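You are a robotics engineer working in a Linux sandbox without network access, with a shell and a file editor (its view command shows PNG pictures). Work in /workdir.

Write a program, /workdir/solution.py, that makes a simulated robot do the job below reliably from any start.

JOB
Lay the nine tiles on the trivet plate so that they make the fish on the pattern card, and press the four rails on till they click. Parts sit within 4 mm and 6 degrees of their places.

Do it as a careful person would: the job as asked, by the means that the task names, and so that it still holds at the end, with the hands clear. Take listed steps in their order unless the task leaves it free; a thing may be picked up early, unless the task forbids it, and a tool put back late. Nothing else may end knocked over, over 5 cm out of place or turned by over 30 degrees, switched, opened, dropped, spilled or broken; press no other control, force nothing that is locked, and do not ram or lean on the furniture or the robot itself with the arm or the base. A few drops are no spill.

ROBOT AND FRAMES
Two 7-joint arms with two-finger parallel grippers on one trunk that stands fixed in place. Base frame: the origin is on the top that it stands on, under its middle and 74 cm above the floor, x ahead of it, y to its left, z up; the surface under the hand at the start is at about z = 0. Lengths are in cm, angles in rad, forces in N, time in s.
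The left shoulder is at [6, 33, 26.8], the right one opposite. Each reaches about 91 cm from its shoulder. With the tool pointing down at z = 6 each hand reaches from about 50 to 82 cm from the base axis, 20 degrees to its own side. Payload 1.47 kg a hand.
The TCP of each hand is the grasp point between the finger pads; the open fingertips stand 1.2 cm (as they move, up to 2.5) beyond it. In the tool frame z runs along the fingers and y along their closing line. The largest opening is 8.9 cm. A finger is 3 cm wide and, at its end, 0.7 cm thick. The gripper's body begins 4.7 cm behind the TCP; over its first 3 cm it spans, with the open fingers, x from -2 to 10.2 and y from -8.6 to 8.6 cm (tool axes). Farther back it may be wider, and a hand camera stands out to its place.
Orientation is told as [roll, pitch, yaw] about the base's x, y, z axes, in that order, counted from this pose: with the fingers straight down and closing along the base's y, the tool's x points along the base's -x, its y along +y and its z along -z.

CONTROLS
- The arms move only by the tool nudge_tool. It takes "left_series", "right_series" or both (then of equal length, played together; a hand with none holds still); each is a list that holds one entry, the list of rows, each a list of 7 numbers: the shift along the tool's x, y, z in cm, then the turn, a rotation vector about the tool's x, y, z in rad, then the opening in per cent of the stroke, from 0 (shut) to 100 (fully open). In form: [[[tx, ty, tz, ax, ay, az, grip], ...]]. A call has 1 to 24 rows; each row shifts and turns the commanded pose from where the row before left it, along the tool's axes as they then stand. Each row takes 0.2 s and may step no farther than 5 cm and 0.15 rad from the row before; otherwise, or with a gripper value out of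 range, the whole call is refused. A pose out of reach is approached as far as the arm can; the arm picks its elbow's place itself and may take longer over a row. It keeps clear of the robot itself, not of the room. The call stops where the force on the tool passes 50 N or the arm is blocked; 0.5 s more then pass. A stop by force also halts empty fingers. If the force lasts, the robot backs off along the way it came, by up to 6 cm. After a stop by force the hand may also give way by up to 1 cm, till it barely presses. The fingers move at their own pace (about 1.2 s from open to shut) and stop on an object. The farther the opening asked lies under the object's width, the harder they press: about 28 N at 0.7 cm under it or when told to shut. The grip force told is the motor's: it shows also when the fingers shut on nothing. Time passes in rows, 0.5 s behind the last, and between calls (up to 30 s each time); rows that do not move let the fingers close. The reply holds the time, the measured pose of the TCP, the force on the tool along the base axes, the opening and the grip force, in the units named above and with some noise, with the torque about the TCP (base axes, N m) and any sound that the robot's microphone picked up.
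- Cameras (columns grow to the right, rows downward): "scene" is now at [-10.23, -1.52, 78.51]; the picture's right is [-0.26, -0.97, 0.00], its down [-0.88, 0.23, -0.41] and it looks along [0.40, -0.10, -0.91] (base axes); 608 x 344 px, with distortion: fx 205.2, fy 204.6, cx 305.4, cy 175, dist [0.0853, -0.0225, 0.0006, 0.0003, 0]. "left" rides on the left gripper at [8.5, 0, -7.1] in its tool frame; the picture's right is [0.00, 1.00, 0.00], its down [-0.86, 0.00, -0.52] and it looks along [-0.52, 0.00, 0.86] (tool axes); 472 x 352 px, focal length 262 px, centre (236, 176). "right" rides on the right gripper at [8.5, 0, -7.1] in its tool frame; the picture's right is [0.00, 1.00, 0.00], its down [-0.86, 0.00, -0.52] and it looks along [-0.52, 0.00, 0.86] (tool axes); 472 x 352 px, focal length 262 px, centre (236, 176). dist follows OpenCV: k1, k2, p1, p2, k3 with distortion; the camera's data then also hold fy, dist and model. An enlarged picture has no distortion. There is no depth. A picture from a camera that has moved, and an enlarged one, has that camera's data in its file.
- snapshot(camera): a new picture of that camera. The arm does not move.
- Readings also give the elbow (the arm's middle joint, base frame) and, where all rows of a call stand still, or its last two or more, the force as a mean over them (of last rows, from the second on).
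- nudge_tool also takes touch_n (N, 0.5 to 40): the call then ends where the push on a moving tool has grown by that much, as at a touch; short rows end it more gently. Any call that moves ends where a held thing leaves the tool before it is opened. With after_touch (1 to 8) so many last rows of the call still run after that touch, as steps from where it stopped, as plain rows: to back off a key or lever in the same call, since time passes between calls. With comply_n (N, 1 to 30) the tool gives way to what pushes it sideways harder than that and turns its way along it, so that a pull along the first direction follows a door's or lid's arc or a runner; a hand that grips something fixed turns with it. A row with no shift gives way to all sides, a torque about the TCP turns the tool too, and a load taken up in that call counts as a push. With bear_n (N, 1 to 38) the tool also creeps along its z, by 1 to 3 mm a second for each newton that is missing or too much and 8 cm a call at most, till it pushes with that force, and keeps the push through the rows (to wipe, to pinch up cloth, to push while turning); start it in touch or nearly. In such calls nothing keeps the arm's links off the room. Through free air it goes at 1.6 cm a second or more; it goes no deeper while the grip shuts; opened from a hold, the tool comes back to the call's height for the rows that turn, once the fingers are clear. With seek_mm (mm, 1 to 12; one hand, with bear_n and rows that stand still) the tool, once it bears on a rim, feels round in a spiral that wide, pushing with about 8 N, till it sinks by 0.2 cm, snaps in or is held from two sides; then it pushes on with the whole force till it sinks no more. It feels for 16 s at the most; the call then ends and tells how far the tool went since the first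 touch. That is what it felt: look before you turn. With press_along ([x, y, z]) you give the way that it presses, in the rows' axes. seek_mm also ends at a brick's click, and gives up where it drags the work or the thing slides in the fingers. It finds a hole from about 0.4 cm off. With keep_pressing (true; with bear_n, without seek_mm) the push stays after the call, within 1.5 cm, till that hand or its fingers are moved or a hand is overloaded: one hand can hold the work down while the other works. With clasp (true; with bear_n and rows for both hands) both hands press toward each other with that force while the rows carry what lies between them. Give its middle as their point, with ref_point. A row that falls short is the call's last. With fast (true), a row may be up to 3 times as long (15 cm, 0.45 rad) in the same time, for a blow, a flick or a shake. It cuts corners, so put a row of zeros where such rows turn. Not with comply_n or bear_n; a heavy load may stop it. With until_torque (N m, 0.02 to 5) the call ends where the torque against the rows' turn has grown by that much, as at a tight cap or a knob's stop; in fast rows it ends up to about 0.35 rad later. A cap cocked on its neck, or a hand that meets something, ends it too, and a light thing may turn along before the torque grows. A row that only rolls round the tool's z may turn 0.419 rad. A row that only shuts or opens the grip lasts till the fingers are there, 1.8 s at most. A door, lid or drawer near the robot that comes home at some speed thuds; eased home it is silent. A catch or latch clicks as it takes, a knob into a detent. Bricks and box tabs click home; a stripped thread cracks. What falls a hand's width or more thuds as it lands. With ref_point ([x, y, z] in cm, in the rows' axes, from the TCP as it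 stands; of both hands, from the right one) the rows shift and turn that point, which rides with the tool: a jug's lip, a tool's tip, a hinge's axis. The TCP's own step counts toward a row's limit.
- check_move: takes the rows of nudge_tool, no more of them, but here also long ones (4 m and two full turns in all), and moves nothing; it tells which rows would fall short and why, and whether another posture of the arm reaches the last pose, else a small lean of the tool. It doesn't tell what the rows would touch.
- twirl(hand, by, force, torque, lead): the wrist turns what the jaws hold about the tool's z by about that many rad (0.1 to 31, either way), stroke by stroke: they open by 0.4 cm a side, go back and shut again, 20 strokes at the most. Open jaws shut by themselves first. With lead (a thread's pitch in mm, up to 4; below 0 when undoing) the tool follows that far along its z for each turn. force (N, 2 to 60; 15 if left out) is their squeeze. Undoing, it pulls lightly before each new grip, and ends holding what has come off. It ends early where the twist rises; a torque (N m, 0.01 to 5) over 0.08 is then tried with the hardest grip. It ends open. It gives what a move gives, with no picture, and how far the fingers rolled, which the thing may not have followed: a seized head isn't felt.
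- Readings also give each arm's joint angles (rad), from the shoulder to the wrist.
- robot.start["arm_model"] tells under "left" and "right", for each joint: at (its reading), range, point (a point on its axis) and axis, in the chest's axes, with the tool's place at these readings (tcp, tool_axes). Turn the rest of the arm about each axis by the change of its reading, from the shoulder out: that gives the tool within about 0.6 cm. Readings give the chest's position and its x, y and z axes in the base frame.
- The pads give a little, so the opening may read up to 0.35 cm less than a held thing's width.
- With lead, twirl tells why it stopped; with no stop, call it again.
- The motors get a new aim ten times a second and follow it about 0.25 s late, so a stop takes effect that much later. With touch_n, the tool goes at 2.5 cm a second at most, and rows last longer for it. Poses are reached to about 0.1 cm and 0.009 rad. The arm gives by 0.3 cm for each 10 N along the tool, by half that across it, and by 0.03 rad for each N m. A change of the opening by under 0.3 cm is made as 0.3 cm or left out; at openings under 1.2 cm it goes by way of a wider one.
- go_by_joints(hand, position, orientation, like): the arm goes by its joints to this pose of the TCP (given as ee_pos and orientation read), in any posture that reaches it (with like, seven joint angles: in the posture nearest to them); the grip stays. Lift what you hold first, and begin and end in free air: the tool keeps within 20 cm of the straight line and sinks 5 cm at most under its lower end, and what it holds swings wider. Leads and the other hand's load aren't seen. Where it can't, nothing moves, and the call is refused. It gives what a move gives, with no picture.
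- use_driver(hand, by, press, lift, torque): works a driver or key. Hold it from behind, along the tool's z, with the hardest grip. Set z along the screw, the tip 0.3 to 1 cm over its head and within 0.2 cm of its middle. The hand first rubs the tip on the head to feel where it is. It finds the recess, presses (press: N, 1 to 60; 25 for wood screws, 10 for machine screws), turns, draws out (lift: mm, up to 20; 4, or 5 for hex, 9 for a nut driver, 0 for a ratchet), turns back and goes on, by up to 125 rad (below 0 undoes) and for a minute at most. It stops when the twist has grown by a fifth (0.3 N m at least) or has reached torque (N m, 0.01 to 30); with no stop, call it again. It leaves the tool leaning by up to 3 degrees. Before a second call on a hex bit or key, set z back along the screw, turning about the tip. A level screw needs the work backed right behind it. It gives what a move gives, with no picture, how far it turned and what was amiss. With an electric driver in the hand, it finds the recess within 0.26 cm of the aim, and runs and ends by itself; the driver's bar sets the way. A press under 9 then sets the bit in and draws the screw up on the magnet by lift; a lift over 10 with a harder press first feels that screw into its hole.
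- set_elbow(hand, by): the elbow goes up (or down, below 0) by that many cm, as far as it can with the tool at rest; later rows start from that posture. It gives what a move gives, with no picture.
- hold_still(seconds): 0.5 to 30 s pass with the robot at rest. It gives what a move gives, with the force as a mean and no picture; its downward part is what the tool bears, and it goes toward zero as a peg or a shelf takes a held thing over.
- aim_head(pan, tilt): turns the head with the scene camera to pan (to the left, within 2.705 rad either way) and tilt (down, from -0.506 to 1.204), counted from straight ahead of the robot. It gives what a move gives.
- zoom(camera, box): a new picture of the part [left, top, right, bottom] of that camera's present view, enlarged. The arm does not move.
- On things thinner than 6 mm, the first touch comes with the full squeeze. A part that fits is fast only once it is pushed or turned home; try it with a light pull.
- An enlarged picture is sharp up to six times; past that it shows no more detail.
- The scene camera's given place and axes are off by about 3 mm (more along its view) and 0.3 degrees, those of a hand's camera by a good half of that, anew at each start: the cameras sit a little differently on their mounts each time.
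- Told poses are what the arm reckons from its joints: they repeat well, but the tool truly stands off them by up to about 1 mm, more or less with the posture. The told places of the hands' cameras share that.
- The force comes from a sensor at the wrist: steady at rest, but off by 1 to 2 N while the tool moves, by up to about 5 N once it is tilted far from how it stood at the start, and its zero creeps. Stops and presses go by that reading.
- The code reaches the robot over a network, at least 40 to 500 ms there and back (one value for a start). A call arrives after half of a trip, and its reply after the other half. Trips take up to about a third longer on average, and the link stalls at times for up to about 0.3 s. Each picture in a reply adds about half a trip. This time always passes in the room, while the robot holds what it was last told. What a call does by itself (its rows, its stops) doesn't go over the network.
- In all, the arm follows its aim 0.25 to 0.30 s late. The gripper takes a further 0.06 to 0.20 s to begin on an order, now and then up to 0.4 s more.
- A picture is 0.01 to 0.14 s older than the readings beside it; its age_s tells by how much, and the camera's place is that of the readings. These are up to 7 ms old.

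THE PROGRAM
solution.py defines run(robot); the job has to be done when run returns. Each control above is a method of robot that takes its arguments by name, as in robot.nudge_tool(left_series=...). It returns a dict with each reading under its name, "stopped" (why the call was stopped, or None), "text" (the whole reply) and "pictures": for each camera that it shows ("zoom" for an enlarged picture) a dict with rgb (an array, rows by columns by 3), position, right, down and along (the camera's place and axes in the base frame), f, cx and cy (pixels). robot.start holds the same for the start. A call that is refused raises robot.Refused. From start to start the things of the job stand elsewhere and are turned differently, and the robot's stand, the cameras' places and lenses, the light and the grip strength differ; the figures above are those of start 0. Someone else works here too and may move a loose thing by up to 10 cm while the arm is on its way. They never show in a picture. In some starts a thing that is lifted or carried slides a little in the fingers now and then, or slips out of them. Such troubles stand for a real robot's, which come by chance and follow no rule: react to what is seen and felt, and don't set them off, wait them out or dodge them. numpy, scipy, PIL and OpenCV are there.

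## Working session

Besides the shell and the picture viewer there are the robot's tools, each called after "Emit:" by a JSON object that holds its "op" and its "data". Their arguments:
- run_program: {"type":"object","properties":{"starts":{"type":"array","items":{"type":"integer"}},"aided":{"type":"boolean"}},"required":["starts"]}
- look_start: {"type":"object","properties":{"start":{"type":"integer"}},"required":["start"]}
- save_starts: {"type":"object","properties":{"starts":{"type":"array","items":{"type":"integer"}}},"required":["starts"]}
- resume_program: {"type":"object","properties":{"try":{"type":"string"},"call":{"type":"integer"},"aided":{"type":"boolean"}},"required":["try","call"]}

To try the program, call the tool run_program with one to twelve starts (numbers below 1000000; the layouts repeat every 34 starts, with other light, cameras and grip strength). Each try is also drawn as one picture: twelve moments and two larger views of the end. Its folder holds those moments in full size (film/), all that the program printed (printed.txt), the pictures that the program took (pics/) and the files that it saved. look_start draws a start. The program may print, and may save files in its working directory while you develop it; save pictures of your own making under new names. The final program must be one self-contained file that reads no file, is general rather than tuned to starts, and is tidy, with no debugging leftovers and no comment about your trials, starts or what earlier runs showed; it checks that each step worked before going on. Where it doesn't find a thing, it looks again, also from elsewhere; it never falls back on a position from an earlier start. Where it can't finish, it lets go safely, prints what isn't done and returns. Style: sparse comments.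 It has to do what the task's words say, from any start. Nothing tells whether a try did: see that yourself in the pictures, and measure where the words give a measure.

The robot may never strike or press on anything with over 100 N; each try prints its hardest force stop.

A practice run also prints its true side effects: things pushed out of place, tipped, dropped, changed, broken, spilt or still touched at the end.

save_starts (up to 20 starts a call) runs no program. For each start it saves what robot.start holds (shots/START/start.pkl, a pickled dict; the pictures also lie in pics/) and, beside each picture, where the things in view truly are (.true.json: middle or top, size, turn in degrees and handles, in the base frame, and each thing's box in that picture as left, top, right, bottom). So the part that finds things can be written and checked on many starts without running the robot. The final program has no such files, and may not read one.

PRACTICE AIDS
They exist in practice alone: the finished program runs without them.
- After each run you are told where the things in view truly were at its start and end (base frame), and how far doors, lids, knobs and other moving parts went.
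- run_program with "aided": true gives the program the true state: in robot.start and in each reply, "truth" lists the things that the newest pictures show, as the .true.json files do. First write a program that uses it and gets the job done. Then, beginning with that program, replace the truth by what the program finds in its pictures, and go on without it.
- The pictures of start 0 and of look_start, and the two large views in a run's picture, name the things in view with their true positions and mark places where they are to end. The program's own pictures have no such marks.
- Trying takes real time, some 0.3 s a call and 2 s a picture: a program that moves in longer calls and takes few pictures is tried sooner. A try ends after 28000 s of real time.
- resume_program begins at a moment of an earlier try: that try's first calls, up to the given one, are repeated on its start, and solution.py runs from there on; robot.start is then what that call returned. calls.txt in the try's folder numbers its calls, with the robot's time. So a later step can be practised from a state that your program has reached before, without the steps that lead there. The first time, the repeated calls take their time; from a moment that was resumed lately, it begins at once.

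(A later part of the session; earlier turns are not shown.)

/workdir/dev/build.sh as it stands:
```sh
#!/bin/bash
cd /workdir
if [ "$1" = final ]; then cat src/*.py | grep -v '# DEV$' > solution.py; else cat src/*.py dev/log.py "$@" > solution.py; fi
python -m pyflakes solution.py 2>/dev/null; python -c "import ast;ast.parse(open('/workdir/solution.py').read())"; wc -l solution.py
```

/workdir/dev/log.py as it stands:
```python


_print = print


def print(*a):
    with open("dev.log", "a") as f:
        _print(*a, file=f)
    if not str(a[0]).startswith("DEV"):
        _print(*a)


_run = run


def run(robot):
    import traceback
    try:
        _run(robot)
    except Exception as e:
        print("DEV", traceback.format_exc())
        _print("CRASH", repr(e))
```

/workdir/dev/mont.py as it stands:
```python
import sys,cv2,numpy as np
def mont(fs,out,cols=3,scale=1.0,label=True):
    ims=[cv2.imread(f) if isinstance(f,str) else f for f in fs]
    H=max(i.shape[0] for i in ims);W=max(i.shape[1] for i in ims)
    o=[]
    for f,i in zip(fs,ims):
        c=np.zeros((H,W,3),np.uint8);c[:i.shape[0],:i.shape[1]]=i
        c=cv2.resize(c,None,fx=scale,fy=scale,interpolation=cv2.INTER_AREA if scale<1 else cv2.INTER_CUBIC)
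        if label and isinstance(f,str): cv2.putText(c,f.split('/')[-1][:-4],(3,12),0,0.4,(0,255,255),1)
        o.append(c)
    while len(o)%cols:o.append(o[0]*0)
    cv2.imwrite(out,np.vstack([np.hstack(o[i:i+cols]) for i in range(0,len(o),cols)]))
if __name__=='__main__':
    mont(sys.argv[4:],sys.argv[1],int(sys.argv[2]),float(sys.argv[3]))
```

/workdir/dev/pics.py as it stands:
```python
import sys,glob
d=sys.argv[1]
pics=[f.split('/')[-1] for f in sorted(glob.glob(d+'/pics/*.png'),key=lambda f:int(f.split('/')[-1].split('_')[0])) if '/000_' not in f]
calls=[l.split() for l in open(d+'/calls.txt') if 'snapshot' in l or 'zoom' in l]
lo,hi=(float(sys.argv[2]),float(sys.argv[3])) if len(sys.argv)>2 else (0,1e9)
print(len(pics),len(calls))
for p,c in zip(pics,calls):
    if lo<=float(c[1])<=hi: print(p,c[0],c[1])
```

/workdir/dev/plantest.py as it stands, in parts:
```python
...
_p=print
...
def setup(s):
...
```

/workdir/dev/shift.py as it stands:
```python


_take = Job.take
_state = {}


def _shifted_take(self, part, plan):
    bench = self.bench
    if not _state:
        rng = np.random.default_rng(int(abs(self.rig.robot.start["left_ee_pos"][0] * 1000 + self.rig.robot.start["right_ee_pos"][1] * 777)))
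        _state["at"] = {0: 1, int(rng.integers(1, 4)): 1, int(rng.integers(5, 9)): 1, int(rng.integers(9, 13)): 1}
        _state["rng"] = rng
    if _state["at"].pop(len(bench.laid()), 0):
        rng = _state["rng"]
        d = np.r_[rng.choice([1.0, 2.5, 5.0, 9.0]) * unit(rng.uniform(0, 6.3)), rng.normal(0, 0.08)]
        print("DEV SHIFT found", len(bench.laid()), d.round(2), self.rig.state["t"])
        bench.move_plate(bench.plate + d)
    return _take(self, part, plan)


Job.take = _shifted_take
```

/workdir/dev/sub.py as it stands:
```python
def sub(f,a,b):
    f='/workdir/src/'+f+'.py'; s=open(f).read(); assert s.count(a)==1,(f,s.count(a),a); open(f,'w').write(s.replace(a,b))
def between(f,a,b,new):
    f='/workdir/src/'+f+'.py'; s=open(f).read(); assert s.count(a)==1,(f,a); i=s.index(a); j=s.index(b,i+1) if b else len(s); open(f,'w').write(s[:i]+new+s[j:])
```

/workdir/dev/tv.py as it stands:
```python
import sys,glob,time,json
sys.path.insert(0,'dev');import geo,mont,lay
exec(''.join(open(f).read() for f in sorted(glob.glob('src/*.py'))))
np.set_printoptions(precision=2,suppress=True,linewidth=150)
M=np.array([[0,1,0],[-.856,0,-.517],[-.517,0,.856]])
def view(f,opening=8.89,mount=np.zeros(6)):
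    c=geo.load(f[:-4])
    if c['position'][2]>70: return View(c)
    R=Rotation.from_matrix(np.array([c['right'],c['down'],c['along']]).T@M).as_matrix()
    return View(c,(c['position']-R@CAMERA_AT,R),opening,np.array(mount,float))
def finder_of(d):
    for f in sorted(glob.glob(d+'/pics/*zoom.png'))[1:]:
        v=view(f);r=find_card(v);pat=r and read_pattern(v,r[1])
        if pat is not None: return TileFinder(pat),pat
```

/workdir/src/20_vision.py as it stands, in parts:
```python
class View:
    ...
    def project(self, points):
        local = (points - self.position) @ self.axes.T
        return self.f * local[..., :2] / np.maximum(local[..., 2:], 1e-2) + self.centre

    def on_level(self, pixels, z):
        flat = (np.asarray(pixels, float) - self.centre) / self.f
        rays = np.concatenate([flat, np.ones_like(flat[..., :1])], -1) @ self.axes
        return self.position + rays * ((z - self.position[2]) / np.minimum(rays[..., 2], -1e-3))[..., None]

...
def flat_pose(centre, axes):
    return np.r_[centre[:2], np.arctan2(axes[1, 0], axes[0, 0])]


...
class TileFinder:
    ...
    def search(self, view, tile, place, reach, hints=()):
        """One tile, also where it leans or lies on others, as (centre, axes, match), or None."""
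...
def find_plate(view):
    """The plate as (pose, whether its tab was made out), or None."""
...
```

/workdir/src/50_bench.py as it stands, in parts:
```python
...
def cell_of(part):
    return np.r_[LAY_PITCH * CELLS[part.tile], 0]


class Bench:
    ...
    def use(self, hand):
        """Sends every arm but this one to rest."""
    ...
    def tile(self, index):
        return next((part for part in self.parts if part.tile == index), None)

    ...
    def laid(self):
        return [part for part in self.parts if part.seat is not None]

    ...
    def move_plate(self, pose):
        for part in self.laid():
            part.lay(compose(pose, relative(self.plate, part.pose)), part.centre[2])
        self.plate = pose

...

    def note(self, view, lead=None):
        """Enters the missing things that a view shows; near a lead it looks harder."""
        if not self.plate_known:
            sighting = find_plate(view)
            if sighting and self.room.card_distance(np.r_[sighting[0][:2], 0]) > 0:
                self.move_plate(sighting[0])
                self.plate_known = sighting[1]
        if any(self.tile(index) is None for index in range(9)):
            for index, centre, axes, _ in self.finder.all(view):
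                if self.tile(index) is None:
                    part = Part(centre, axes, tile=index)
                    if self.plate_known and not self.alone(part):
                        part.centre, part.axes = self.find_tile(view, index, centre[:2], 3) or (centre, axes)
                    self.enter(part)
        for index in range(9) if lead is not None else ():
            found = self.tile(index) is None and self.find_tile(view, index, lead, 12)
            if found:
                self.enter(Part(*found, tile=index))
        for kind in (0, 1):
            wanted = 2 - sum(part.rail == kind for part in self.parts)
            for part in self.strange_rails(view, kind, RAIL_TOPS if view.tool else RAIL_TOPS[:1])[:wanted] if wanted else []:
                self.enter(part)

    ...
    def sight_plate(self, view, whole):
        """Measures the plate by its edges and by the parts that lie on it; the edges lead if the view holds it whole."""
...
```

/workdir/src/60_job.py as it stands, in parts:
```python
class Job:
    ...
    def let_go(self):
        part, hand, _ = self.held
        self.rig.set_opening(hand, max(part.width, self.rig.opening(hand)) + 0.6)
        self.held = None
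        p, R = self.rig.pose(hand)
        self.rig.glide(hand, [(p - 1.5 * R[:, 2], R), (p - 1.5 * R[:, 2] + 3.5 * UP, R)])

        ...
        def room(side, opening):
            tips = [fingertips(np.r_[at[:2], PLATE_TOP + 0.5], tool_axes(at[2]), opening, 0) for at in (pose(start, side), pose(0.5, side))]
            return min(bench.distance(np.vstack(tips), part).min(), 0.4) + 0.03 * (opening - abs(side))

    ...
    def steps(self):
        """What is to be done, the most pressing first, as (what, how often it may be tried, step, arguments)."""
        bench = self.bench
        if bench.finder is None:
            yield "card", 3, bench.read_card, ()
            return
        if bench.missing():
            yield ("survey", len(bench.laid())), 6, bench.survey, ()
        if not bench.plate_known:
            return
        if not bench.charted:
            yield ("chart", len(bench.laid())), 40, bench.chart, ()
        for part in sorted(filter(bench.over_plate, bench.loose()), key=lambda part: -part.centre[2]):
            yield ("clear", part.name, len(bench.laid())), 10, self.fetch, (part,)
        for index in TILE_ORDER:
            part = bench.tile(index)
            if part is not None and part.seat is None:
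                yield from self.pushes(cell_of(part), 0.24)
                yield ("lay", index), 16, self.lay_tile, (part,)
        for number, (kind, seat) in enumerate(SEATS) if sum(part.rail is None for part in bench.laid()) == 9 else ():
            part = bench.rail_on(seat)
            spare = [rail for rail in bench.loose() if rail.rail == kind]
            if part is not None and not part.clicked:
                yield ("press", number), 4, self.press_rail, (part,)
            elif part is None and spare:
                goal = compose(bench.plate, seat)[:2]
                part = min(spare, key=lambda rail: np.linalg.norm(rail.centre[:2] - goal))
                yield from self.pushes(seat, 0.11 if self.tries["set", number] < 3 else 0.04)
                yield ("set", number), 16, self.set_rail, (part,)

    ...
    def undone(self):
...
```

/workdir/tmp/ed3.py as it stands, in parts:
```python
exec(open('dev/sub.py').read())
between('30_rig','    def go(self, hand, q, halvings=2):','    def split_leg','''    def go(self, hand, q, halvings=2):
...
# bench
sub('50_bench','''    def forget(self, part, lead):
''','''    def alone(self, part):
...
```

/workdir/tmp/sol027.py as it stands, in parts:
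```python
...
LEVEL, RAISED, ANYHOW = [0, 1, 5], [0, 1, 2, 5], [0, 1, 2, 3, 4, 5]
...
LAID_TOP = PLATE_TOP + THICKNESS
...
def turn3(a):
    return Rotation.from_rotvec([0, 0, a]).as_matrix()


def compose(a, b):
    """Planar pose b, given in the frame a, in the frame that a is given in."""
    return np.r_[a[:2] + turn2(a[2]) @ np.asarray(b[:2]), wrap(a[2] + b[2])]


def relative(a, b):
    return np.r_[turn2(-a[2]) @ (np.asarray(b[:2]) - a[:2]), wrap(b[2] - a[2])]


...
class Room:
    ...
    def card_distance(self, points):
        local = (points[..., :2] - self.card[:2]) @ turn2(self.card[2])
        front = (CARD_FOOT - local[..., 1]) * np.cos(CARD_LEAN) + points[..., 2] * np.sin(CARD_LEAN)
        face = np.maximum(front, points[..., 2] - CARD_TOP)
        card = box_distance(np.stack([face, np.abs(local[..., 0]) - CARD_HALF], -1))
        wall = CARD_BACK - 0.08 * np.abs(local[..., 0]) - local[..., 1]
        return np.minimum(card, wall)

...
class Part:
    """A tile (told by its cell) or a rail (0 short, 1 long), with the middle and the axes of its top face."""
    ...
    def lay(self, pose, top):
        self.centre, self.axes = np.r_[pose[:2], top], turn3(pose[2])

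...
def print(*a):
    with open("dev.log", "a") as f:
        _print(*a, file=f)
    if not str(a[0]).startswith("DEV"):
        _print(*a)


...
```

Emit:
{"op": "run_program", "data": {"starts": [93,80,70,75,81,83]}}

```text
start 93: the program ran to its end; ended at 982 s after 593 calls; force stops 0; side effects: none; picture: runs/028_start93/film.png
truly, at the start (base frame, cm): trivet plate middle [33.9, -12.8, 1.0], turned -89.0 degrees; sgraffito tile middle [0.3, -22.0, 0.6], turned 175.0 degrees; sgraffito tile middle [2.9, 19.1, 0.6], turned 34.0 degrees; sgraffito tile middle [20.5, 6.0, 0.6], turned -178.0 degrees; sgraffito tile middle [29.6, 3.3, 0.6], turned -156.0 degrees; sgraffito tile middle [29.1, -36.1, 0.6], turned -135.0 degrees; sgraffito tile middle [26.8, -27.4, 0.6], turned -85.0 degrees; sgraffito tile middle [49.7, 19.5, 0.6], turned 40.0 degrees; sgraffito tile middle [27.2, 21.2, 0.6], turned -134.0 degrees; long rail middle [38.1, 8.7, 0.6], turned -91.0 degrees; short rail middle [42.5, 9.0, 0.6], turned 0.0 degrees; long rail middle [36.7, -40.8, 0.6], turned -90.0 degrees; short rail middle [51.6, -44.2, 0.6], turned 53.0 degrees; pattern card middle [58.1, -11.3, 13.3], turned -91.0 degrees
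truly, at the end (base frame, cm): trivet plate middle [33.9, -12.8, 1.0], turned -89.0 degrees; sgraffito tile middle [37.1, -7.6, 1.5], turned -90.0 degrees; sgraffito tile middle [37.1, -12.6, 1.5], turned -89.0 degrees; sgraffito tile middle [37.1, -17.6, 1.5], turned -89.0 degrees; sgraffito tile middle [32.1, -7.6, 1.5], turned -90.0 degrees; sgraffito tile middle [32.1, -12.7, 1.5], turned -89.0 degrees; sgraffito tile middle [32.1, -17.7, 1.5], turned -89.0 degrees; sgraffito tile middle [27.0, -7.6, 1.5], turned -89.0 degrees; sgraffito tile middle [27.1, -12.7, 1.5], turned -89.0 degrees; sgraffito tile middle [27.1, -17.7, 1.5], turned -89.0 degrees; long rail middle [23.3, -12.9, 1.5], turned -90.0 degrees; short rail middle [32.0, -4.0, 1.5], turned 91.0 degrees; long rail middle [40.8, -12.7, 1.5], turned -89.0 degrees; short rail middle [32.2, -21.5, 1.5], turned -89.0 degrees
Setback: the plate is not where it was seen.
Setback: the plate is not where it was seen.
Setback: the plate is not where it was seen.
Setback: tile 1 is not in the fingers.
Setback: tile 1 is not in the fingers.
Setback: tile 1 is not in the fingers.
The fish is laid and the four rails are pressed on.

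start 80: the program ran to its end; ended at 803 s after 460 calls; force stops 0; side effects: none; picture: runs/028_start80/film.png
truly, at the start (base frame, cm): trivet plate middle [36.0, 17.9, 1.0], turned 51.0 degrees; sgraffito tile middle [22.2, 34.2, 0.6], turned -102.0 degrees; sgraffito tile middle [66.6, 29.5, 0.6], turned -170.0 degrees; sgraffito tile middle [30.1, 54.1, 0.6], turned -94.0 degrees; sgraffito tile middle [-3.3, 23.5, 0.6], turned 113.0 degrees; sgraffito tile middle [44.4, 41.5, 0.6], turned -49.0 degrees; sgraffito tile middle [24.9, -15.6, 0.6], turned -6.0 degrees; sgraffito tile middle [17.9, 9.6, 0.6], turned -179.0 degrees; sgraffito tile middle [41.5, 50.5, 0.6], turned 65.0 degrees; sgraffito tile middle [21.6, 46.0, 0.6], turned 156.0 degrees; long rail middle [52.7, 33.0, 0.6], turned -166.0 degrees; short rail middle [65.2, 43.7, 0.6], turned -130.0 degrees; long rail middle [19.4, -0.3, 0.6], turned -123.0 degrees; short rail middle [18.6, -9.6, 0.6], turned 136.0 degrees; pattern card middle [54.4, -2.3, 13.3], turned -136.0 degrees
truly, at the end (base frame, cm): trivet plate middle [36.0, 17.9, 1.0], turned 51.0 degrees; sgraffito tile middle [30.3, 16.0, 1.5], turned 51.0 degrees; sgraffito tile middle [33.6, 19.8, 1.5], turned 51.0 degrees; sgraffito tile middle [36.6, 23.8, 1.5], turned 51.0 degrees; sgraffito tile middle [34.2, 12.8, 1.5], turned 51.0 degrees; sgraffito tile middle [37.5, 16.7, 1.5], turned 51.0 degrees; sgraffito tile middle [40.6, 20.6, 1.5], turned 51.0 degrees; sgraffito tile middle [38.1, 9.7, 1.5], turned 51.0 degrees; sgraffito tile middle [41.4, 13.5, 1.5], turned 51.0 degrees; sgraffito tile middle [44.4, 17.5, 1.5], turned 51.0 degrees; long rail middle [44.2, 11.3, 1.5], turned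 -129.0 degrees; short rail middle [42.9, 23.6, 1.5], turned -129.0 degrees; long rail middle [30.6, 22.3, 1.5], turned -129.0 degrees; short rail middle [31.9, 10.0, 1.5], turned -129.0 degrees
Setback: the plate is not where it was seen.
Setback: tile 2 is not where it was seen.
Setback: the plate is not where it was seen.
Setback: tile 1 is not in the fingers.
Setback: the plate is not where it was seen.
The fish is laid and the four rails are pressed on.

start 70: the program ran to its end; ended at 811 s after 488 calls; force stops 0; side effects: none; picture: runs/028_start70/film.png
truly, at the start (base frame, cm): trivet plate middle [34.3, -20.4, 1.0], turned 91.0 degrees; sgraffito tile middle [32.8, -39.2, 0.6], turned -143.0 degrees; sgraffito tile middle [36.0, -3.1, 0.6], turned 29.0 degrees; sgraffito tile middle [25.6, -2.4, 0.6], turned 90.0 degrees; sgraffito tile middle [47.3, -37.6, 0.6], turned -109.0 degrees; sgraffito tile middle [47.6, 1.6, 0.6], turned -90.0 degrees; sgraffito tile middle [39.0, -47.1, 0.6], turned -87.0 degrees; sgraffito tile middle [14.7, -15.3, 0.6], turned 91.0 degrees; sgraffito tile middle [27.7, 10.7, 0.6], turned -84.0 degrees; sgraffito tile middle [17.7, 5.6, 0.6], turned -165.0 degrees; long rail middle [41.2, 21.8, 0.6], turned 52.0 degrees; short rail middle [49.8, -12.1, 0.6], turned 1.0 degrees; long rail middle [21.5, -45.1, 0.6], turned 90.0 degrees; short rail middle [57.2, -50.5, 0.6], turned -125.0 degrees; pattern card middle [64.4, -19.3, 13.3], turned -93.0 degrees
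truly, at the end (base frame, cm): trivet plate middle [34.3, -20.4, 1.0], turned 91.0 degrees; sgraffito tile middle [31.3, -25.4, 1.5], turned 91.0 degrees; sgraffito tile middle [31.2, -20.4, 1.5], turned 91.0 degrees; sgraffito tile middle [31.2, -15.4, 1.5], turned 91.0 degrees; sgraffito tile middle [36.3, -25.5, 1.5], turned 91.0 degrees; sgraffito tile middle [36.2, -20.5, 1.5], turned 91.0 degrees; sgraffito tile middle [36.2, -15.4, 1.5], turned 91.0 degrees; sgraffito tile middle [41.3, -25.3, 1.5], turned 91.0 degrees; sgraffito tile middle [41.3, -20.3, 1.5], turned 90.0 degrees; sgraffito tile middle [41.2, -15.2, 1.5], turned 91.0 degrees; long rail middle [27.4, -20.5, 1.5], turned 91.0 degrees; short rail middle [36.3, -29.1, 1.5], turned 91.0 degrees; long rail middle [44.9, -20.2, 1.5], turned 91.0 degrees; short rail middle [36.0, -11.6, 1.5], turned 91.0 degrees
Setback: the plate is not where it was seen.
Setback: the plate is not where it was seen.
Setback: the plate is not where it was seen.
Setback: the plate is not where it was seen.
The fish is laid and the four rails are pressed on.

start 75: the program ran to its end; ended at 1176 s after 645 calls; force stops 0; side effects: none; picture: runs/028_start75/film.png
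truly, at the start (base frame, cm): trivet plate middle [34.9, -16.5, 1.0], turned 96.0 degrees; sgraffito tile middle [8.5, 7.8, 0.6], turned -54.0 degrees; sgraffito tile middle [20.1, 7.5, 0.6], turned -65.0 degrees; sgraffito tile middle [10.3, -3.5, 0.6], turned 45.0 degrees; sgraffito tile middle [17.0, -18.5, 0.6], turned -130.0 degrees; sgraffito tile middle [5.4, -23.7, 0.6], turned 180.0 degrees; sgraffito tile middle [39.1, 27.6, 0.6], turned 18.0 degrees; sgraffito tile middle [30.1, 11.3, 0.6], turned 8.0 degrees; long rail middle [35.6, 12.1, 0.6], turned -90.0 degrees; short rail middle [42.5, 7.2, 0.6], turned -170.0 degrees; long rail middle [34.0, -42.1, 0.6], turned 101.0 degrees; short rail middle [50.2, -46.5, 0.6], turned 34.0 degrees; pattern card middle [59.2, -15.9, 13.3], turned -89.0 degrees
truly, at the end (base frame, cm): trivet plate middle [34.9, -16.5, 1.0], turned 96.0 degrees; sgraffito tile middle [32.2, -21.8, 1.5], turned 96.0 degrees; sgraffito tile middle [31.7, -16.8, 1.5], turned 96.0 degrees; sgraffito tile middle [31.2, -11.8, 1.5], turned 96.0 degrees; sgraffito tile middle [37.1, -21.4, 1.5], turned 96.0 degrees; sgraffito tile middle [36.7, -16.4, 1.5], turned 96.0 degrees; sgraffito tile middle [36.2, -11.4, 1.5], turned 96.0 degrees; sgraffito tile middle [42.1, -20.9, 1.5], turned 96.0 degrees; sgraffito tile middle [41.7, -15.9, 1.5], turned 96.0 degrees; sgraffito tile middle [41.2, -10.9, 1.5], turned 96.0 degrees; long rail middle [35.3, 12.2, 0.6], turned -89.0 degrees; short rail middle [35.9, -7.6, 1.5], turned -84.0 degrees; long rail middle [45.4, -15.5, 1.5], turned 96.0 degrees; short rail middle [37.6, -25.0, 1.5], turned 96.0 degrees
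Setback: the plate is not where it was seen.
Setback: the plate is not where it was seen.
Setback: tile 7 is not in the fingers.
Setback: tile 7 is not in the fingers.
Setback: tile 7 is not in the fingers.
Setback: tile 7 is not in the fingers.
Setback: the plate is not where it was seen.
Setback: the plate is not where it was seen.
Setback: the plate is not where it was seen.
Setback: the plate is not where it was seen.
Setback: the plate is not where it was seen.
Setback: the plate is not where it was seen.
Setback: the plate is not where it was seen.
Not done: 1 of the rails are not pressed on.

start 81: the program ran to its end; ended at 761 s after 423 calls; force stops 0; side effects: none; picture: runs/028_start81/film.png
truly, at the start (base frame, cm): trivet plate middle [39.8, -15.9, 1.0], turned -93.0 degrees; sgraffito tile middle [13.9, -19.7, 0.6], turned -136.0 degrees; sgraffito tile middle [36.8, 29.8, 0.6], turned 133.0 degrees; sgraffito tile middle [16.8, 16.0, 0.6], turned 105.0 degrees; sgraffito tile middle [34.1, -41.8, 0.6], turned 104.0 degrees; sgraffito tile middle [16.6, -11.3, 0.6], turned -66.0 degrees; sgraffito tile middle [27.0, -34.4, 0.6], turned -93.0 degrees; sgraffito tile middle [54.2, -45.3, 0.6], turned -7.0 degrees; sgraffito tile middle [33.1, 17.4, 0.6], turned 162.0 degrees; sgraffito tile middle [18.3, 6.0, 0.6], turned -149.0 degrees; long rail middle [40.5, 7.3, 0.6], turned -90.0 degrees; short rail middle [47.2, 17.5, 0.6], turned 161.0 degrees; long rail middle [42.4, -39.6, 0.6], turned -88.0 degrees; short rail middle [48.3, -37.6, 0.6], turned 3.0 degrees; pattern card middle [65.9, -14.9, 13.3], turned -91.0 degrees
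truly, at the end (base frame, cm): trivet plate middle [39.8, -15.9, 1.0], turned -93.0 degrees; sgraffito tile middle [43.3, -11.0, 1.5], turned -93.0 degrees; sgraffito tile middle [42.8, -16.0, 1.5], turned -93.0 degrees; sgraffito tile middle [42.8, -21.0, 1.5], turned -92.0 degrees; sgraffito tile middle [38.2, -10.7, 1.5], turned -93.0 degrees; sgraffito tile middle [37.8, -15.7, 1.5], turned -93.0 degrees; sgraffito tile middle [37.8, -20.8, 1.5], turned -92.0 degrees; sgraffito tile middle [33.1, -10.5, 1.5], turned -94.0 degrees; sgraffito tile middle [32.8, -15.5, 1.5], turned -93.0 degrees; sgraffito tile middle [32.8, -20.5, 1.5], turned -93.0 degrees; long rail middle [46.7, -16.2, 1.5], turned -93.0 degrees; short rail middle [38.4, -7.0, 1.5], turned 87.0 degrees; long rail middle [29.2, -15.4, 1.5], turned -93.0 degrees; short rail middle [37.6, -24.5, 1.5], turned 88.0 degrees
Setback: the plate is not where it was seen.
Setback: tile 4 is not in the fingers.
Setback: tile 7 is not in the fingers.
Setback: the plate is not where it was seen.
Setback: a long rail is not in the fingers.
Setback: the plate is not where it was seen.
The fish is laid and the four rails are pressed on.

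start 83: the program ran to its end; ended at 841 s after 487 calls; force stops 0; side effects: none; picture: runs/028_start83/film.png
truly, at the start (base frame, cm): trivet plate middle [35.8, -27.7, 1.0], turned -97.0 degrees; sgraffito tile middle [54.2, -51.6, 0.6], turned -63.0 degrees; sgraffito tile middle [15.7, -23.4, 0.6], turned -128.0 degrees; sgraffito tile middle [22.3, 18.9, 0.6], turned -116.0 degrees; sgraffito tile middle [48.0, 12.8, 0.6], turned 161.0 degrees; sgraffito tile middle [32.0, -49.2, 0.6], turned -118.0 degrees; sgraffito tile middle [40.6, -48.2, 0.6], turned 53.0 degrees; sgraffito tile middle [31.0, 5.8, 0.6], turned -95.0 degrees; sgraffito tile middle [30.4, -3.6, 0.6], turned 111.0 degrees; long rail middle [37.7, -3.3, 0.6], turned -96.0 degrees; short rail middle [54.0, 5.6, 0.6], turned -81.0 degrees; long rail middle [28.3, -63.1, 0.6], turned 159.0 degrees; short rail middle [47.5, -49.0, 0.6], turned 0.0 degrees; pattern card middle [64.9, -25.0, 13.3], turned -90.0 degrees
truly, at the end (base frame, cm): trivet plate middle [35.8, -27.7, 1.0], turned -97.0 degrees; sgraffito tile middle [39.7, -23.1, 1.5], turned -97.0 degrees; sgraffito tile middle [39.0, -28.1, 1.5], turned -97.0 degrees; sgraffito tile middle [38.2, -33.1, 1.5], turned -97.0 degrees; sgraffito tile middle [34.7, -22.5, 1.5], turned -97.0 degrees; sgraffito tile middle [34.0, -27.5, 1.5], turned -97.0 degrees; sgraffito tile middle [33.3, -32.5, 1.5], turned -97.0 degrees; sgraffito tile middle [29.7, -21.8, 1.5], turned -97.0 degrees; sgraffito tile middle [29.0, -26.8, 1.5], turned -97.0 degrees; sgraffito tile middle [28.3, -31.8, 1.5], turned -97.0 degrees; long rail middle [25.3, -26.4, 1.5], turned -97.0 degrees; short rail middle [32.9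, -36.1, 1.5], turned -97.0 degrees; long rail middle [42.7, -28.5, 1.5], turned -97.0 degrees; short rail middle [35.1, -18.8, 1.5], turned 83.0 degrees
Setback: the fingers did not get down round tile 4.
Setback: the plate is not where it was seen.
Setback: tile 1 is not in the fingers.
Setback: the plate is not where it was seen.
Setback: a short rail is not in the fingers.
Setback: the plate is not where it was seen.
The fish is laid and the four rails are pressed on.
```

```bash
cd /workdir && grep -h "SHIFT" runs/028_*/dev.log | tr '\n' ';' | sed 's/DEV SHIFT found//g'; echo; grep -v "^Setback\|heard" runs/028_start75/dev.log | tail -52 | cut -c1-230; grep -h "DEV heard" runs/028_*/dev.log | awk '{$NF="";print}' | sort | uniq -c
```

```text
 0 [ 0.07 -9.   -0.01] 34.2; 2 [-0.2  -2.49 -0.01] 140.4; 7 [-0.21  0.98  0.01] 360.2; 9 [ 0.21  0.98 -0.01] 472.7; 0 [2.07 1.41 0.01] 38.6; 3 [-1.5  -2.   -0.07] 282.9; 8 [-1.   -0.09  0.01] 775.5; 12 [-0.28  2.48 -0.08] 968.3; 0 [-3.37 -3.7   0.01] 45.9; 1 [ 0.3   2.48 -0.08] 107.6; 8 [-1.    0.1  -0.07] 502.5; 10 [ 1.42  2.06 -0.03] 619.2; 0 [-0.26  0.97 -0.03] 18.1; 1 [ 0.98 -0.19  0.01] 70.2; 7 [-4.94  0.75 -0.02] 377.3; 11 [-8.93  1.1  -0.02] 607.6; 0 [-0.78 -0.63  0.13] 39.6; 3 [ 0.69 -2.4  -0.02] 216.2; 5 [-1.   -2.29 -0.12] 311.6; 11 [ 2.48 -0.28 -0.1 ] 665.4; 0 [-4.98 -0.49 -0.11] 41.7; 3 [ 0.28 -2.48 -0.07] 155.7; 5 [-7.2  -5.39 -0.04] 268.7; 12 [-0.24 -0.97 -0.04] 920.2;
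DEV chart 5:[ 0.1  0.4 -0. ] 2:[0.5 0.7 0. ] 8:[0.2 0.1 0.3] 7:[-0.8 -0.4  0. ] 3:[-0.8  0.3  0.1] None:[-0.7  0.2  0.6] 1:[0.3 0.5 0.2] 4:[-0.7 -0.1 -0.1] 0:[0.1 0.6 0.1] 6:[-0.8 -1.5  0. ]
DEV plan a short rail [42.4  7.4  1.2] ('left', 1.2, 3.5, 0) t 847.5
DEV refind [ 0.05 -0.13  0.  ] 0.0 [0. 0.]
DEV gripped 2.07 27.3 [ 0.01  0.01 -0.08] depth 0.78
DEV plate [ 0.9 -0.1  0.3] [ 5. 20.] 18 -0.09
DEV held 1.0 [-0.05 -0.12 -0.  ] [-0.2  0.4 -0.3] [-0.2 -0.2]
DEV lowered 0.8 0.06 0 0
DEV press 8 0.11 0.09 [-2.3, 1.1, 7.6] None
DEV press 16 0.11 0.0 [-1.6, 1.8, 12.3] snap
DEV press 24 0.11 0.0 [-0.5, 0.4, 20.4] None
DEV plate [ 0.3  0.4 -0. ] [15. 87.] 40 -0.04
DEV chart 5:[-0.3  0.5 -0.2] 2:[0.7 1.  0. ] 8:[0.3 0.1 0.2] 7:[-0.8 -0.4 -0. ] None:[ 1.3  0.6 -0.1] 3:[-0.9  0.5  0.1] None:[-1.1  0.6  0.8] 1:[0.4 1.1 0.1] 4:[-0.6  0.1 -0. ] 0:[-0.   1.2  0.1] 6:[-0.9 -1.4  0.1]
DEV plate [-0.   0.5  0. ] [ 5. 57.] 16 -0.05
DEV PUSH tile 7 left [ 0. -1.] excess 0.15 aim -0.02 0.3 2.8 room 0.48 cam out False
DEV pushed [-0.1  0.8] -0.02 None [0.7, -0.8, 0.2]
DEV plate [-0.1 -1.5 -0.1] [ 15. 102.] 40 -0.0
DEV chart 5:[-0.1  0.4  0. ] 2:[0.7 0.9 0.1] 8:[ 0.7 -0.4  0.2] 7:[-0.6 -0.8  0.1] None:[0.9 0.2 0.4] 3:[-1.2  0.8  0.1] None:[-0.7  0.1  0.3] 1:[0.3 0.8 0.3] 4:[-0.6 -0.1 -0. ] 0:[-0.1  1.2  0.2] 6:[-1.1  0.1  0.2]
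DEV plan a long rail [ 33.8 -42.2   1.2] ('right', 6.6, 0.9, 0) t 915.0
DEV refind [0.19 0.01 0.  ] 0.0 [0. 0.]
DEV gripped 2.07 27.1 [ 0.01 -0.08 -0.05] depth 0.75
DEV plate [-1.9  1.3 -0.2] [27.  0.] 20 0.01
DEV held 0.97 [-0.02  0.05 -0.  ] [-0.2  0.3  0. ] [-2.2 -0.2]
DEV lowered 0.81 0.1 0 0
DEV press 8 0.19 0.18 [-2.1, -2.4, 8.2] None
DEV press 16 0.19 0.17 [-3.0, -2.0, 13.9] None
DEV press 24 0.19 0.07 [-4.1, -2.4, 23.4] snap
DEV plate [ 0.1 -0.6 -0.1] [ 8. 38.] 42 0.04
DEV chart 5:[-0.1  0.3 -0.1] 2:[ 0.7  0.6 -0. ] 8:[ 0.5 -0.1  0.2] 7:[-0.6 -0.5  0.2] None:[ 0.9  0.1 -0. ] 3:[-1.2  0.6  0.3] None:[-0.5 -0.1  0.2] None:[ 0.1 -1.   0.1] 1:[0.3 0.5 0.2] 4:[-0.6 -0.1  0. ] 0:[-0.1  1.   0.1] 6:[-1
DEV plan a long rail [35.5 12.4  1.2] ('left', 1.3, 7.8, 0) t 968.3
DEV SHIFT found 12 [-0.28  2.48 -0.08] 968.3
DEV refind [ 0.1  -0.22  0.  ] 0.0 [0. 0.]
DEV gripped 2.07 27.4 [-0.08 -0.06 -0.07] depth 0.77
DEV SETBACK the plate is not where it was seen 995.4 
DEV head survey 13 True lacks [] [0, 1, 0, 1]
DEV plan a long rail [35.6 12.1  1.2] ('left', 1.3, 7.8, 0) t 1018.8
DEV refind [-0.23  0.12  0.  ] 0.01 [0. 0.]
DEV gripped 2.07 27.8 [ 0.06 -0.03 -0.03] depth 0.73
DEV SETBACK the plate is not where it was seen 1038.3 
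DEV head survey 13 True lacks [] [0, 1, 0, 1]
DEV plan a long rail [35.4 12.3  1.2] ('left', 1.3, 7.8, 0) t 1064.7
DEV refind [0.02 0.02 0.  ] 0.01 [0. 0.]
DEV gripped 2.13 27.4 [-0.04  0.04  0.01] depth 0.69
DEV SETBACK the plate is not where it was seen 1086.3 
DEV head survey 13 True lacks [] [0, 1, 0, 1]
DEV SETBACK the plate is not where it was seen 1118.3 
DEV head survey 13 True lacks [] [0, 1, 0, 1]
DEV SETBACK the plate is not where it was seen 1136.6 
DEV head survey 13 True lacks [] [0, 1, 0, 1]
DEV SETBACK the plate is not where it was seen 1153.3 
DEV head survey 13 True lacks [] [0, 1, 0, 1]
DEV SETBACK the plate is not where it was seen 1169.3 
Not done: 1 of the rails are not pressed on.
     23 DEV heard snap nudge_tool 
```

```bash
cd /workdir && grep -v "^Setback\|heard" runs/028_start75/dev.log | grep -B6 -A4 "tile 7 is not in" | cut -c1-170; echo; grep -v "^Setback\|heard" runs/028_start80/dev.log | grep -B12 -A8 "tile 2 is not" | cut -c1-170; echo;  grep -v "^Setback\|heard" runs/028_start83/dev.log | grep -B10 -A8 "did not get" | cut -c1-170; python dev/pics.py runs/028_start75 980 1200
```

```text
DEV refind [ 0.3   0.05 -0.  ] 0.0 [0. 0.]
DEV gripped 5.01 27.7 [-0.04 -0.   -0.07] depth 0.53
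DEV plan tile 7 [27.   0.   1.2] ('left', 2.1, 5.4, 0) t 537.4
DEV refind [ 0.1   0.02 -0.  ] 0.01 [0. 0.]
DEV gripped 5.01 27.8 [ 0.02 -0.01  0.08] depth 0.62
DEV carry stopped stopped in row 10 (left hand): the held thing left the tool; the commanded pose is now the measured one [31.1 -5.6  5.9]
DEV SETBACK tile 7 is not in the fingers 552.6 
DEV found tile 7 [31.5 -4.8  1.8] [  1. -10.] 
DEV head survey 13 True lacks [] [0, 1, 0, 1]
DEV plate [1.4 0.5 0.3] [108.  95.] 28 -0.03
DEV chart 5:[ 0.9 -0.5 -0. ] 2:[ 1.1 -0.2 -0.1] 7:[-0.  -0.2  0.1] 3:[-0.9  0.5  0. ] 1:[0.5 0.4 0. ] 4:[-0.5  0.   0.2] 0:[ 0.2  0.8 -0. ]
--
DEV refind [ 0.01 -0.17 -0.07] 0.04 [ 3.4 -9.4]
DEV gripped 5.01 27.2 [ 0.02 -0.01 -0.05] depth 0.65
DEV plan tile 7 [27.   0.   1.2] ('left', 2.0, 5.4, 0) t 594.7
DEV refind [-0.04  0.13 -0.  ] 0.01 [0. 0.]
DEV gripped 5.01 27.3 [ 0.03  0.05 -0.02] depth 0.72
DEV carry stopped stopped in row 6 (left hand): the held thing left the tool; the commanded pose is now the measured one [29.3 -3.1  5.8]
DEV SETBACK tile 7 is not in the fingers 614.7 
DEV found tile 7 [27.4 -0.6  1.2] [0. 0.] 
DEV head survey 13 True lacks [] [0, 1, 0, 1]
DEV plate [-0.1 -0.1  0. ] [121.  95.] 28 0.01
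DEV chart 5:[ 1.  -0.5 -0.1] 2:[ 1.1 -0.2 -0. ] 7:[-0.  -0.2  0.1] 3:[-0.9  0.5 -0.1] 1:[0.5 0.4 0.1] 4:[-0.5 -0.   0.1] 0:[0.2 0.8 0. ]
DEV plan tile 7 [27.4 -0.6  1.2] ('left', 2.0, 5.4, 0) t 625.7
DEV refind [ 0.   -0.06 -0.  ] 0.0 [0. 0.]
DEV gripped 5.01 26.8 [ 0.06 -0.05  0.09] depth 0.61
DEV carry stopped stopped in row 10 (left hand): the held thing left the tool; the commanded pose is now the measured one [31.3 -6.   5.8]
DEV SETBACK tile 7 is not in the fingers 640.5 
DEV found tile 7 [31.1 -4.6  1.8] [ 2. -8.] 
DEV head survey 13 True lacks [] [0, 1, 0, 1]
DEV plate [-0.2  0.  -0. ] [107.  94.] 28 -0.03
DEV chart 5:[ 1.  -0.5 -0. ] 2:[ 1.1 -0.3 -0. ] 7:[-0.  -0.3  0.1] 3:[-0.9  0.5 -0. ] 1:[0.5 0.4 0.1] 4:[-0.4 -0.   0.1] 0:[ 0.3  0.8 -0. ]
--
DEV refind [ 0.03 -0.18  0.  ] 0.04 [ 4.4 -8.2]
DEV gripped 5.01 27.4 [ 0.01 -0.07  0.03] depth 0.58
DEV plan tile 7 [27.   0.   1.2] ('left', 2.0, 5.4, 0) t 680.5
DEV refind [-0.    0.13 -0.  ] 0.0 [0. 0.]
DEV gripped 5.01 27.4 [-0.07  0.02  0.  ] depth 0.7
DEV carry stopped stopped in row 9 (left hand): the held thing left the tool; the commanded pose is now the measured one [31.  -5.3  5.8]
DEV SETBACK tile 7 is not in the fingers 704.2 
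DEV found tile 7 [30.3 -4.1  1.7] [ 2. -6.] 
DEV head survey 13 True lacks [] [0, 1, 0, 1]
DEV plate [0.1 0.3 0. ] [110.  95.] 28 -0.01
DEV chart 5:[ 1.  -0.6  0. ] 2:[ 1.1 -0.3 -0. ] 7:[-0.1 -0.3  0.2] 3:[-0.9  0.5  0. ] 1:[0.5 0.4 0.1] 4:[-0.5 -0.1  0.2] 0:[ 0.2  0.8 -0. ]

DEV head survey 13 True lacks [] [1, 1, 0, 0]
DEV plan tile 5 [44.2 41.7  1.2] ('left', 0.5, 7.4, 0) t 62.2
DEV mount left 4 [ 2.577e-01  1.740e-02  1.028e-01 -9.000e-04  4.000e-04 -1.000e-04] [37.558 16.641  0.895]
DEV refind [ 0.38 -0.2  -0.  ] 0.0 [0. 0.]
DEV gripped 4.99 20.1 [ 0.01 -0.03  0.  ] depth 0.9
DEV plate [0.3 0.1 0. ] [73.  8.] 0 -0.03
DEV held 0.93 [-0.08  0.12  0.06] [-0.5 -0.1  0.3] [ 0. -1.]
DEV lowered -0.07
DEV plate [-0.4 -0.1 -0. ] [112. 103.] 4 -0.02
DEV chart 4:[ 0.1 -1.  -0.1]
DEV plan tile 2 [66.3 29.7  1.2] ('left', 0.8, 6.5, 0) t 107.6
DEV SHIFT found 1 [ 0.3   2.48 -0.08] 107.6
DEV SETBACK tile 2 is not where it was seen 112.4 
DEV found tile 2 [62.2 25.4  1.2] [0. 0.] 
DEV head survey 13 True lacks [] [1, 1, 0, 0]
DEV plan tile 2 [62.2 25.4  1.2] ('left', 0.7, 4.5, 0) t 116.9
DEV refind [-0.06  0.06 -0.  ] 0.0 [0. 0.]
DEV gripped 4.99 20.6 [-0.06  0.02 -0.02] depth 0.92
DEV SETBACK the plate is not where it was seen 134.4 
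DEV head survey 13 True lacks [] [1, 1, 0, 0]
DEV plan tile 2 [62.1 25.4  1.2] ('left', 0.7, 4.5, 0) t 153.6

DEV gripped 4.99 27.8 [ 0.02  0.02 -0.08] depth 0.78
DEV plate [-0.3 -0.6 -0.4] [27. 35.] 2 -0.04
DEV held 0.93 [-0.16 -0.16  0.61] [-0.2  0.5  0.5] [ 1.  -0.4]
DEV lowered 0.17
DEV plate [0.3 0.7 0.3] [123.  90.] 8 -0.11
DEV chart 4:[ 1.4 -0.7 -0.1] 1:[-0.7 -0.  -0.1]
DEV plan tile 4 [ 17.5 -40.7   1.2] None t 121.1
DEV STAGING [36.  15.   2.4] left 5.0 2.3 0.5 [-0.  -1.1  1.8]
DEV refind [-0.44 -0.13 -0.  ] 0.0 [0. 0.]
DEV short None [0.7  0.96 2.01] [0.1, 0.0, 0.0]
DEV SETBACK the fingers did not get down round tile 4 135.3 
DEV plan tile 4 [ 17.1 -40.9   1.2] None t 135.3
DEV STAGING [36.  15.   2.4] right 5.6 2.3 0.5 [-1.1  0.   1.8]
DEV mount right 4 [-0.013   0.1973 -0.0679 -0.0008 -0.0023 -0.0009] [ 33.989 -27.388  -1.698]
DEV refind [0.01 0.12 0.  ] 0.0 [0. 0.]
DEV gripped 4.99 27.3 [0.02 0.04 0.03] depth 0.43
DEV plan tile 4 [36.  15.   1.2] ('right', 0.7, 7.4, 0) t 186.6
DEV refind [ 0.   -0.01 -0.  ] 0.0 [0. 0.]
DEV gripped 4.99 27.3 [-0.    0.04  0.07] depth 0.83
119 119
599_left.png 542 984.8
604_left.png 547 995.5
612_left.png 555 1011.7
617_scene.png 560 1018.9
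618_zoom.png 561 1019.0
622_left.png 565 1027.3
627_left.png 570 1038.4
634_left.png 577 1054.5
639_scene.png 582 1064.8
640_zoom.png 583 1065.0
645_left.png 588 1074.8
650_left.png 593 1086.4
657_left.png 600 1101.6
662_scene.png 605 1110.1
663_zoom.png 606 1110.3
667_left.png 610 1118.4
670_left.png 613 1123.8
674_scene.png 617 1131.0
675_zoom.png 618 1131.2
678_left.png 621 1136.8
680_left.png 623 1139.8
685_scene.png 628 1148.3
686_zoom.png 629 1148.5
689_left.png 632 1153.4
691_left.png 634 1156.5
695_scene.png 638 1164.3
696_zoom.png 639 1164.5
699_left.png 642 1169.4
```

```bash
cd /workdir && R=runs/028_start75/pics; python dev/mont.py tmp/m.png 3 1 $R/{612_left,618_zoom,627_left,667_left,670_left,678_left}.png; grep mount runs/028_start75/dev.log; cat > tmp/t46.py <<'EOF'
exec(open('dev/tv.py').read())
d='runs/028_start75'
for f in ('612_left','618_zoom','634_left','640_zoom','657_left','663_zoom','670_left','675_zoom'):
    print(f,find_plate(view(f'{d}/pics/{f}.png')))
print(34.9-1.8*np.cos(np.radians(186)),-16.5-1.8*np.sin(np.radians(186)),np.radians(96))
EOF
python tmp/t46.py
```

```text
DEV mount left 4 [ 0.2957  0.0767 -0.0976 -0.0009  0.0006 -0.0004] [ 36.692 -16.255   1.671]
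DEV mount right 4 [ 2.093e-01  4.310e-02 -1.638e-01 -6.000e-04 -2.700e-03 -2.000e-04] [ 36.762 -16.365   1.665]
612_left None
618_zoom (array([ 35.45, -16.42,   1.67]), np.True_)
634_left None
640_zoom (array([ 35.45, -16.42,   1.67]), np.True_)
657_left None
663_zoom (array([ 35.45, -16.42,   1.67]), np.True_)
670_left None
675_zoom (array([ 35.45, -16.42,   1.67]), np.True_)
36.69013941166289 -16.311848766118224 1.6755160819145565
```

View /workdir/tmp/m.png

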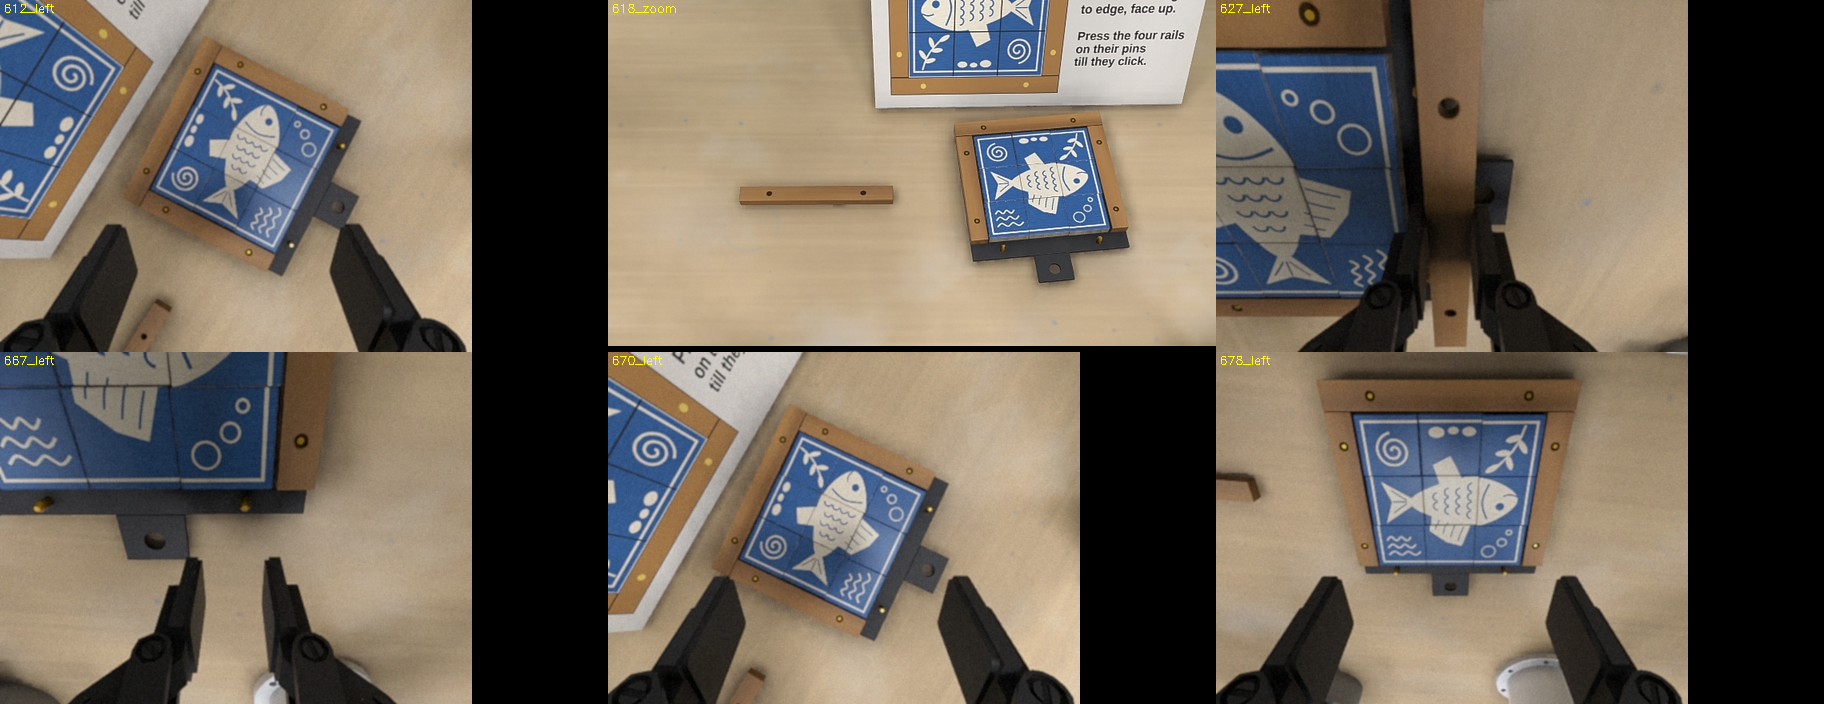

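```bash
cd /workdir && python - <<'EOF'
exec(open('dev/sub.py').read())
between('50_bench','''    def note(self, view, lead=None):''','''        if any(self.tile(index) is None''','''    def locate_plate(self, view):
        """Finds the plate by a tile that lies on it, or else by its outline."""
        sighting = None
        for part in [part for part in self.laid() if part.rail is None][:3]:
            found = None if sighting else self.finder.search(view, part.tile, part.centre[:2], 12)
            if found:
                spot, axes = view.on_level(view.project(found[0]), LAID_TOP), turn3(flat_pose(*found[:2])[2])
                fit = self.fit(view, part, spot, axes, LEVEL)
                sighting = fit and (compose(flat_pose(*fit), relative(part.pose, self.plate)), True)
        sighting = sighting or find_plate(view)
        if sighting and self.room.card_distance(np.r_[sighting[0][:2], 0]) > 0:
            self.move_plate(sighting[0])
            self.plate_known, self.charted = sighting[1], not self.laid()

    def note(self, view, lead=None):
        """Enters the missing things that a view shows; near a lead it looks harder."""
        if not self.plate_known:
            self.locate_plate(view)
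''')
sub('60_job','''len(bench.laid())), 6, bench.survey''','''len(bench.laid())), 12, bench.survey''')
EOF
cat > tmp/t47.py <<'EOF'
exec(open('dev/plantest.py').read().split("def one")[0])
d='runs/028_start75';F,pat=finder_of(d)
for f in ('612_left','618_zoom','670_left','675_zoom'):
    job=setup(7);b=job.bench;b.finder=F
    b.parts=[]
    b.plate=np.array([36.7,-16.3,1.67])+[-0.28,2.48,-0.08]
    for i in range(9):
        t=Part(None,None,tile=i);t.seat=cell_of(t);t.lay(compose(b.plate,t.seat),LAID_TOP);b.parts.append(t)
    b.plate_known=False
    t0=time.time();b.locate_plate(view(f'{d}/pics/{f}.png',8.89,[0.2957,0.0767,-0.0976,-0.0009,0.0006,-0.0004]));_p(f,b.plate,b.plate_known,b.charted,time.time()-t0)
    b.sight_plate(view(f'{d}/pics/678_left.png',8.89,[0.2957,0.0767,-0.0976,-0.0009,0.0006,-0.0004]),True);_p('   ',b.plate)
EOF
python tmp/t47.py
```

```text
612_left [ 36.57 -16.25   1.67] True False 0.438046932220459
    [ 36.68 -16.27   1.67]
618_zoom [ 36.5  -16.29   1.67] True False 0.40975165367126465
    [ 36.68 -16.27   1.67]
670_left [ 36.57 -16.23   1.67] True False 0.32060766220092773
    [ 36.68 -16.27   1.67]
675_zoom [ 36.5  -16.29   1.67] True False 0.4143064022064209
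    [ 36.68 -16.27   1.67]
```

```bash
cd /workdir; python - <<'EOF'
exec(open('dev/sub.py').read())
between('60_job','''    def run(self):''','''def run(robot):''','''    def withdraw(self):
        if self.held:
            self.let_go()
        if self.bench.room.card is not None:
            self.bench.use(None)

    def run(self):
        for stage in (self.work, self.withdraw):
            try:
                stage()
            except Setback as setback:
                print(f"Stopped: {setback}.")
        left = self.undone()
        print(f"Not done: {'; '.join(left)}." if left else "The fish is laid and the four rails are pressed on.")


''')
EOF
dev/build.sh dev/shift.py
```

```text
2128 solution.py
```

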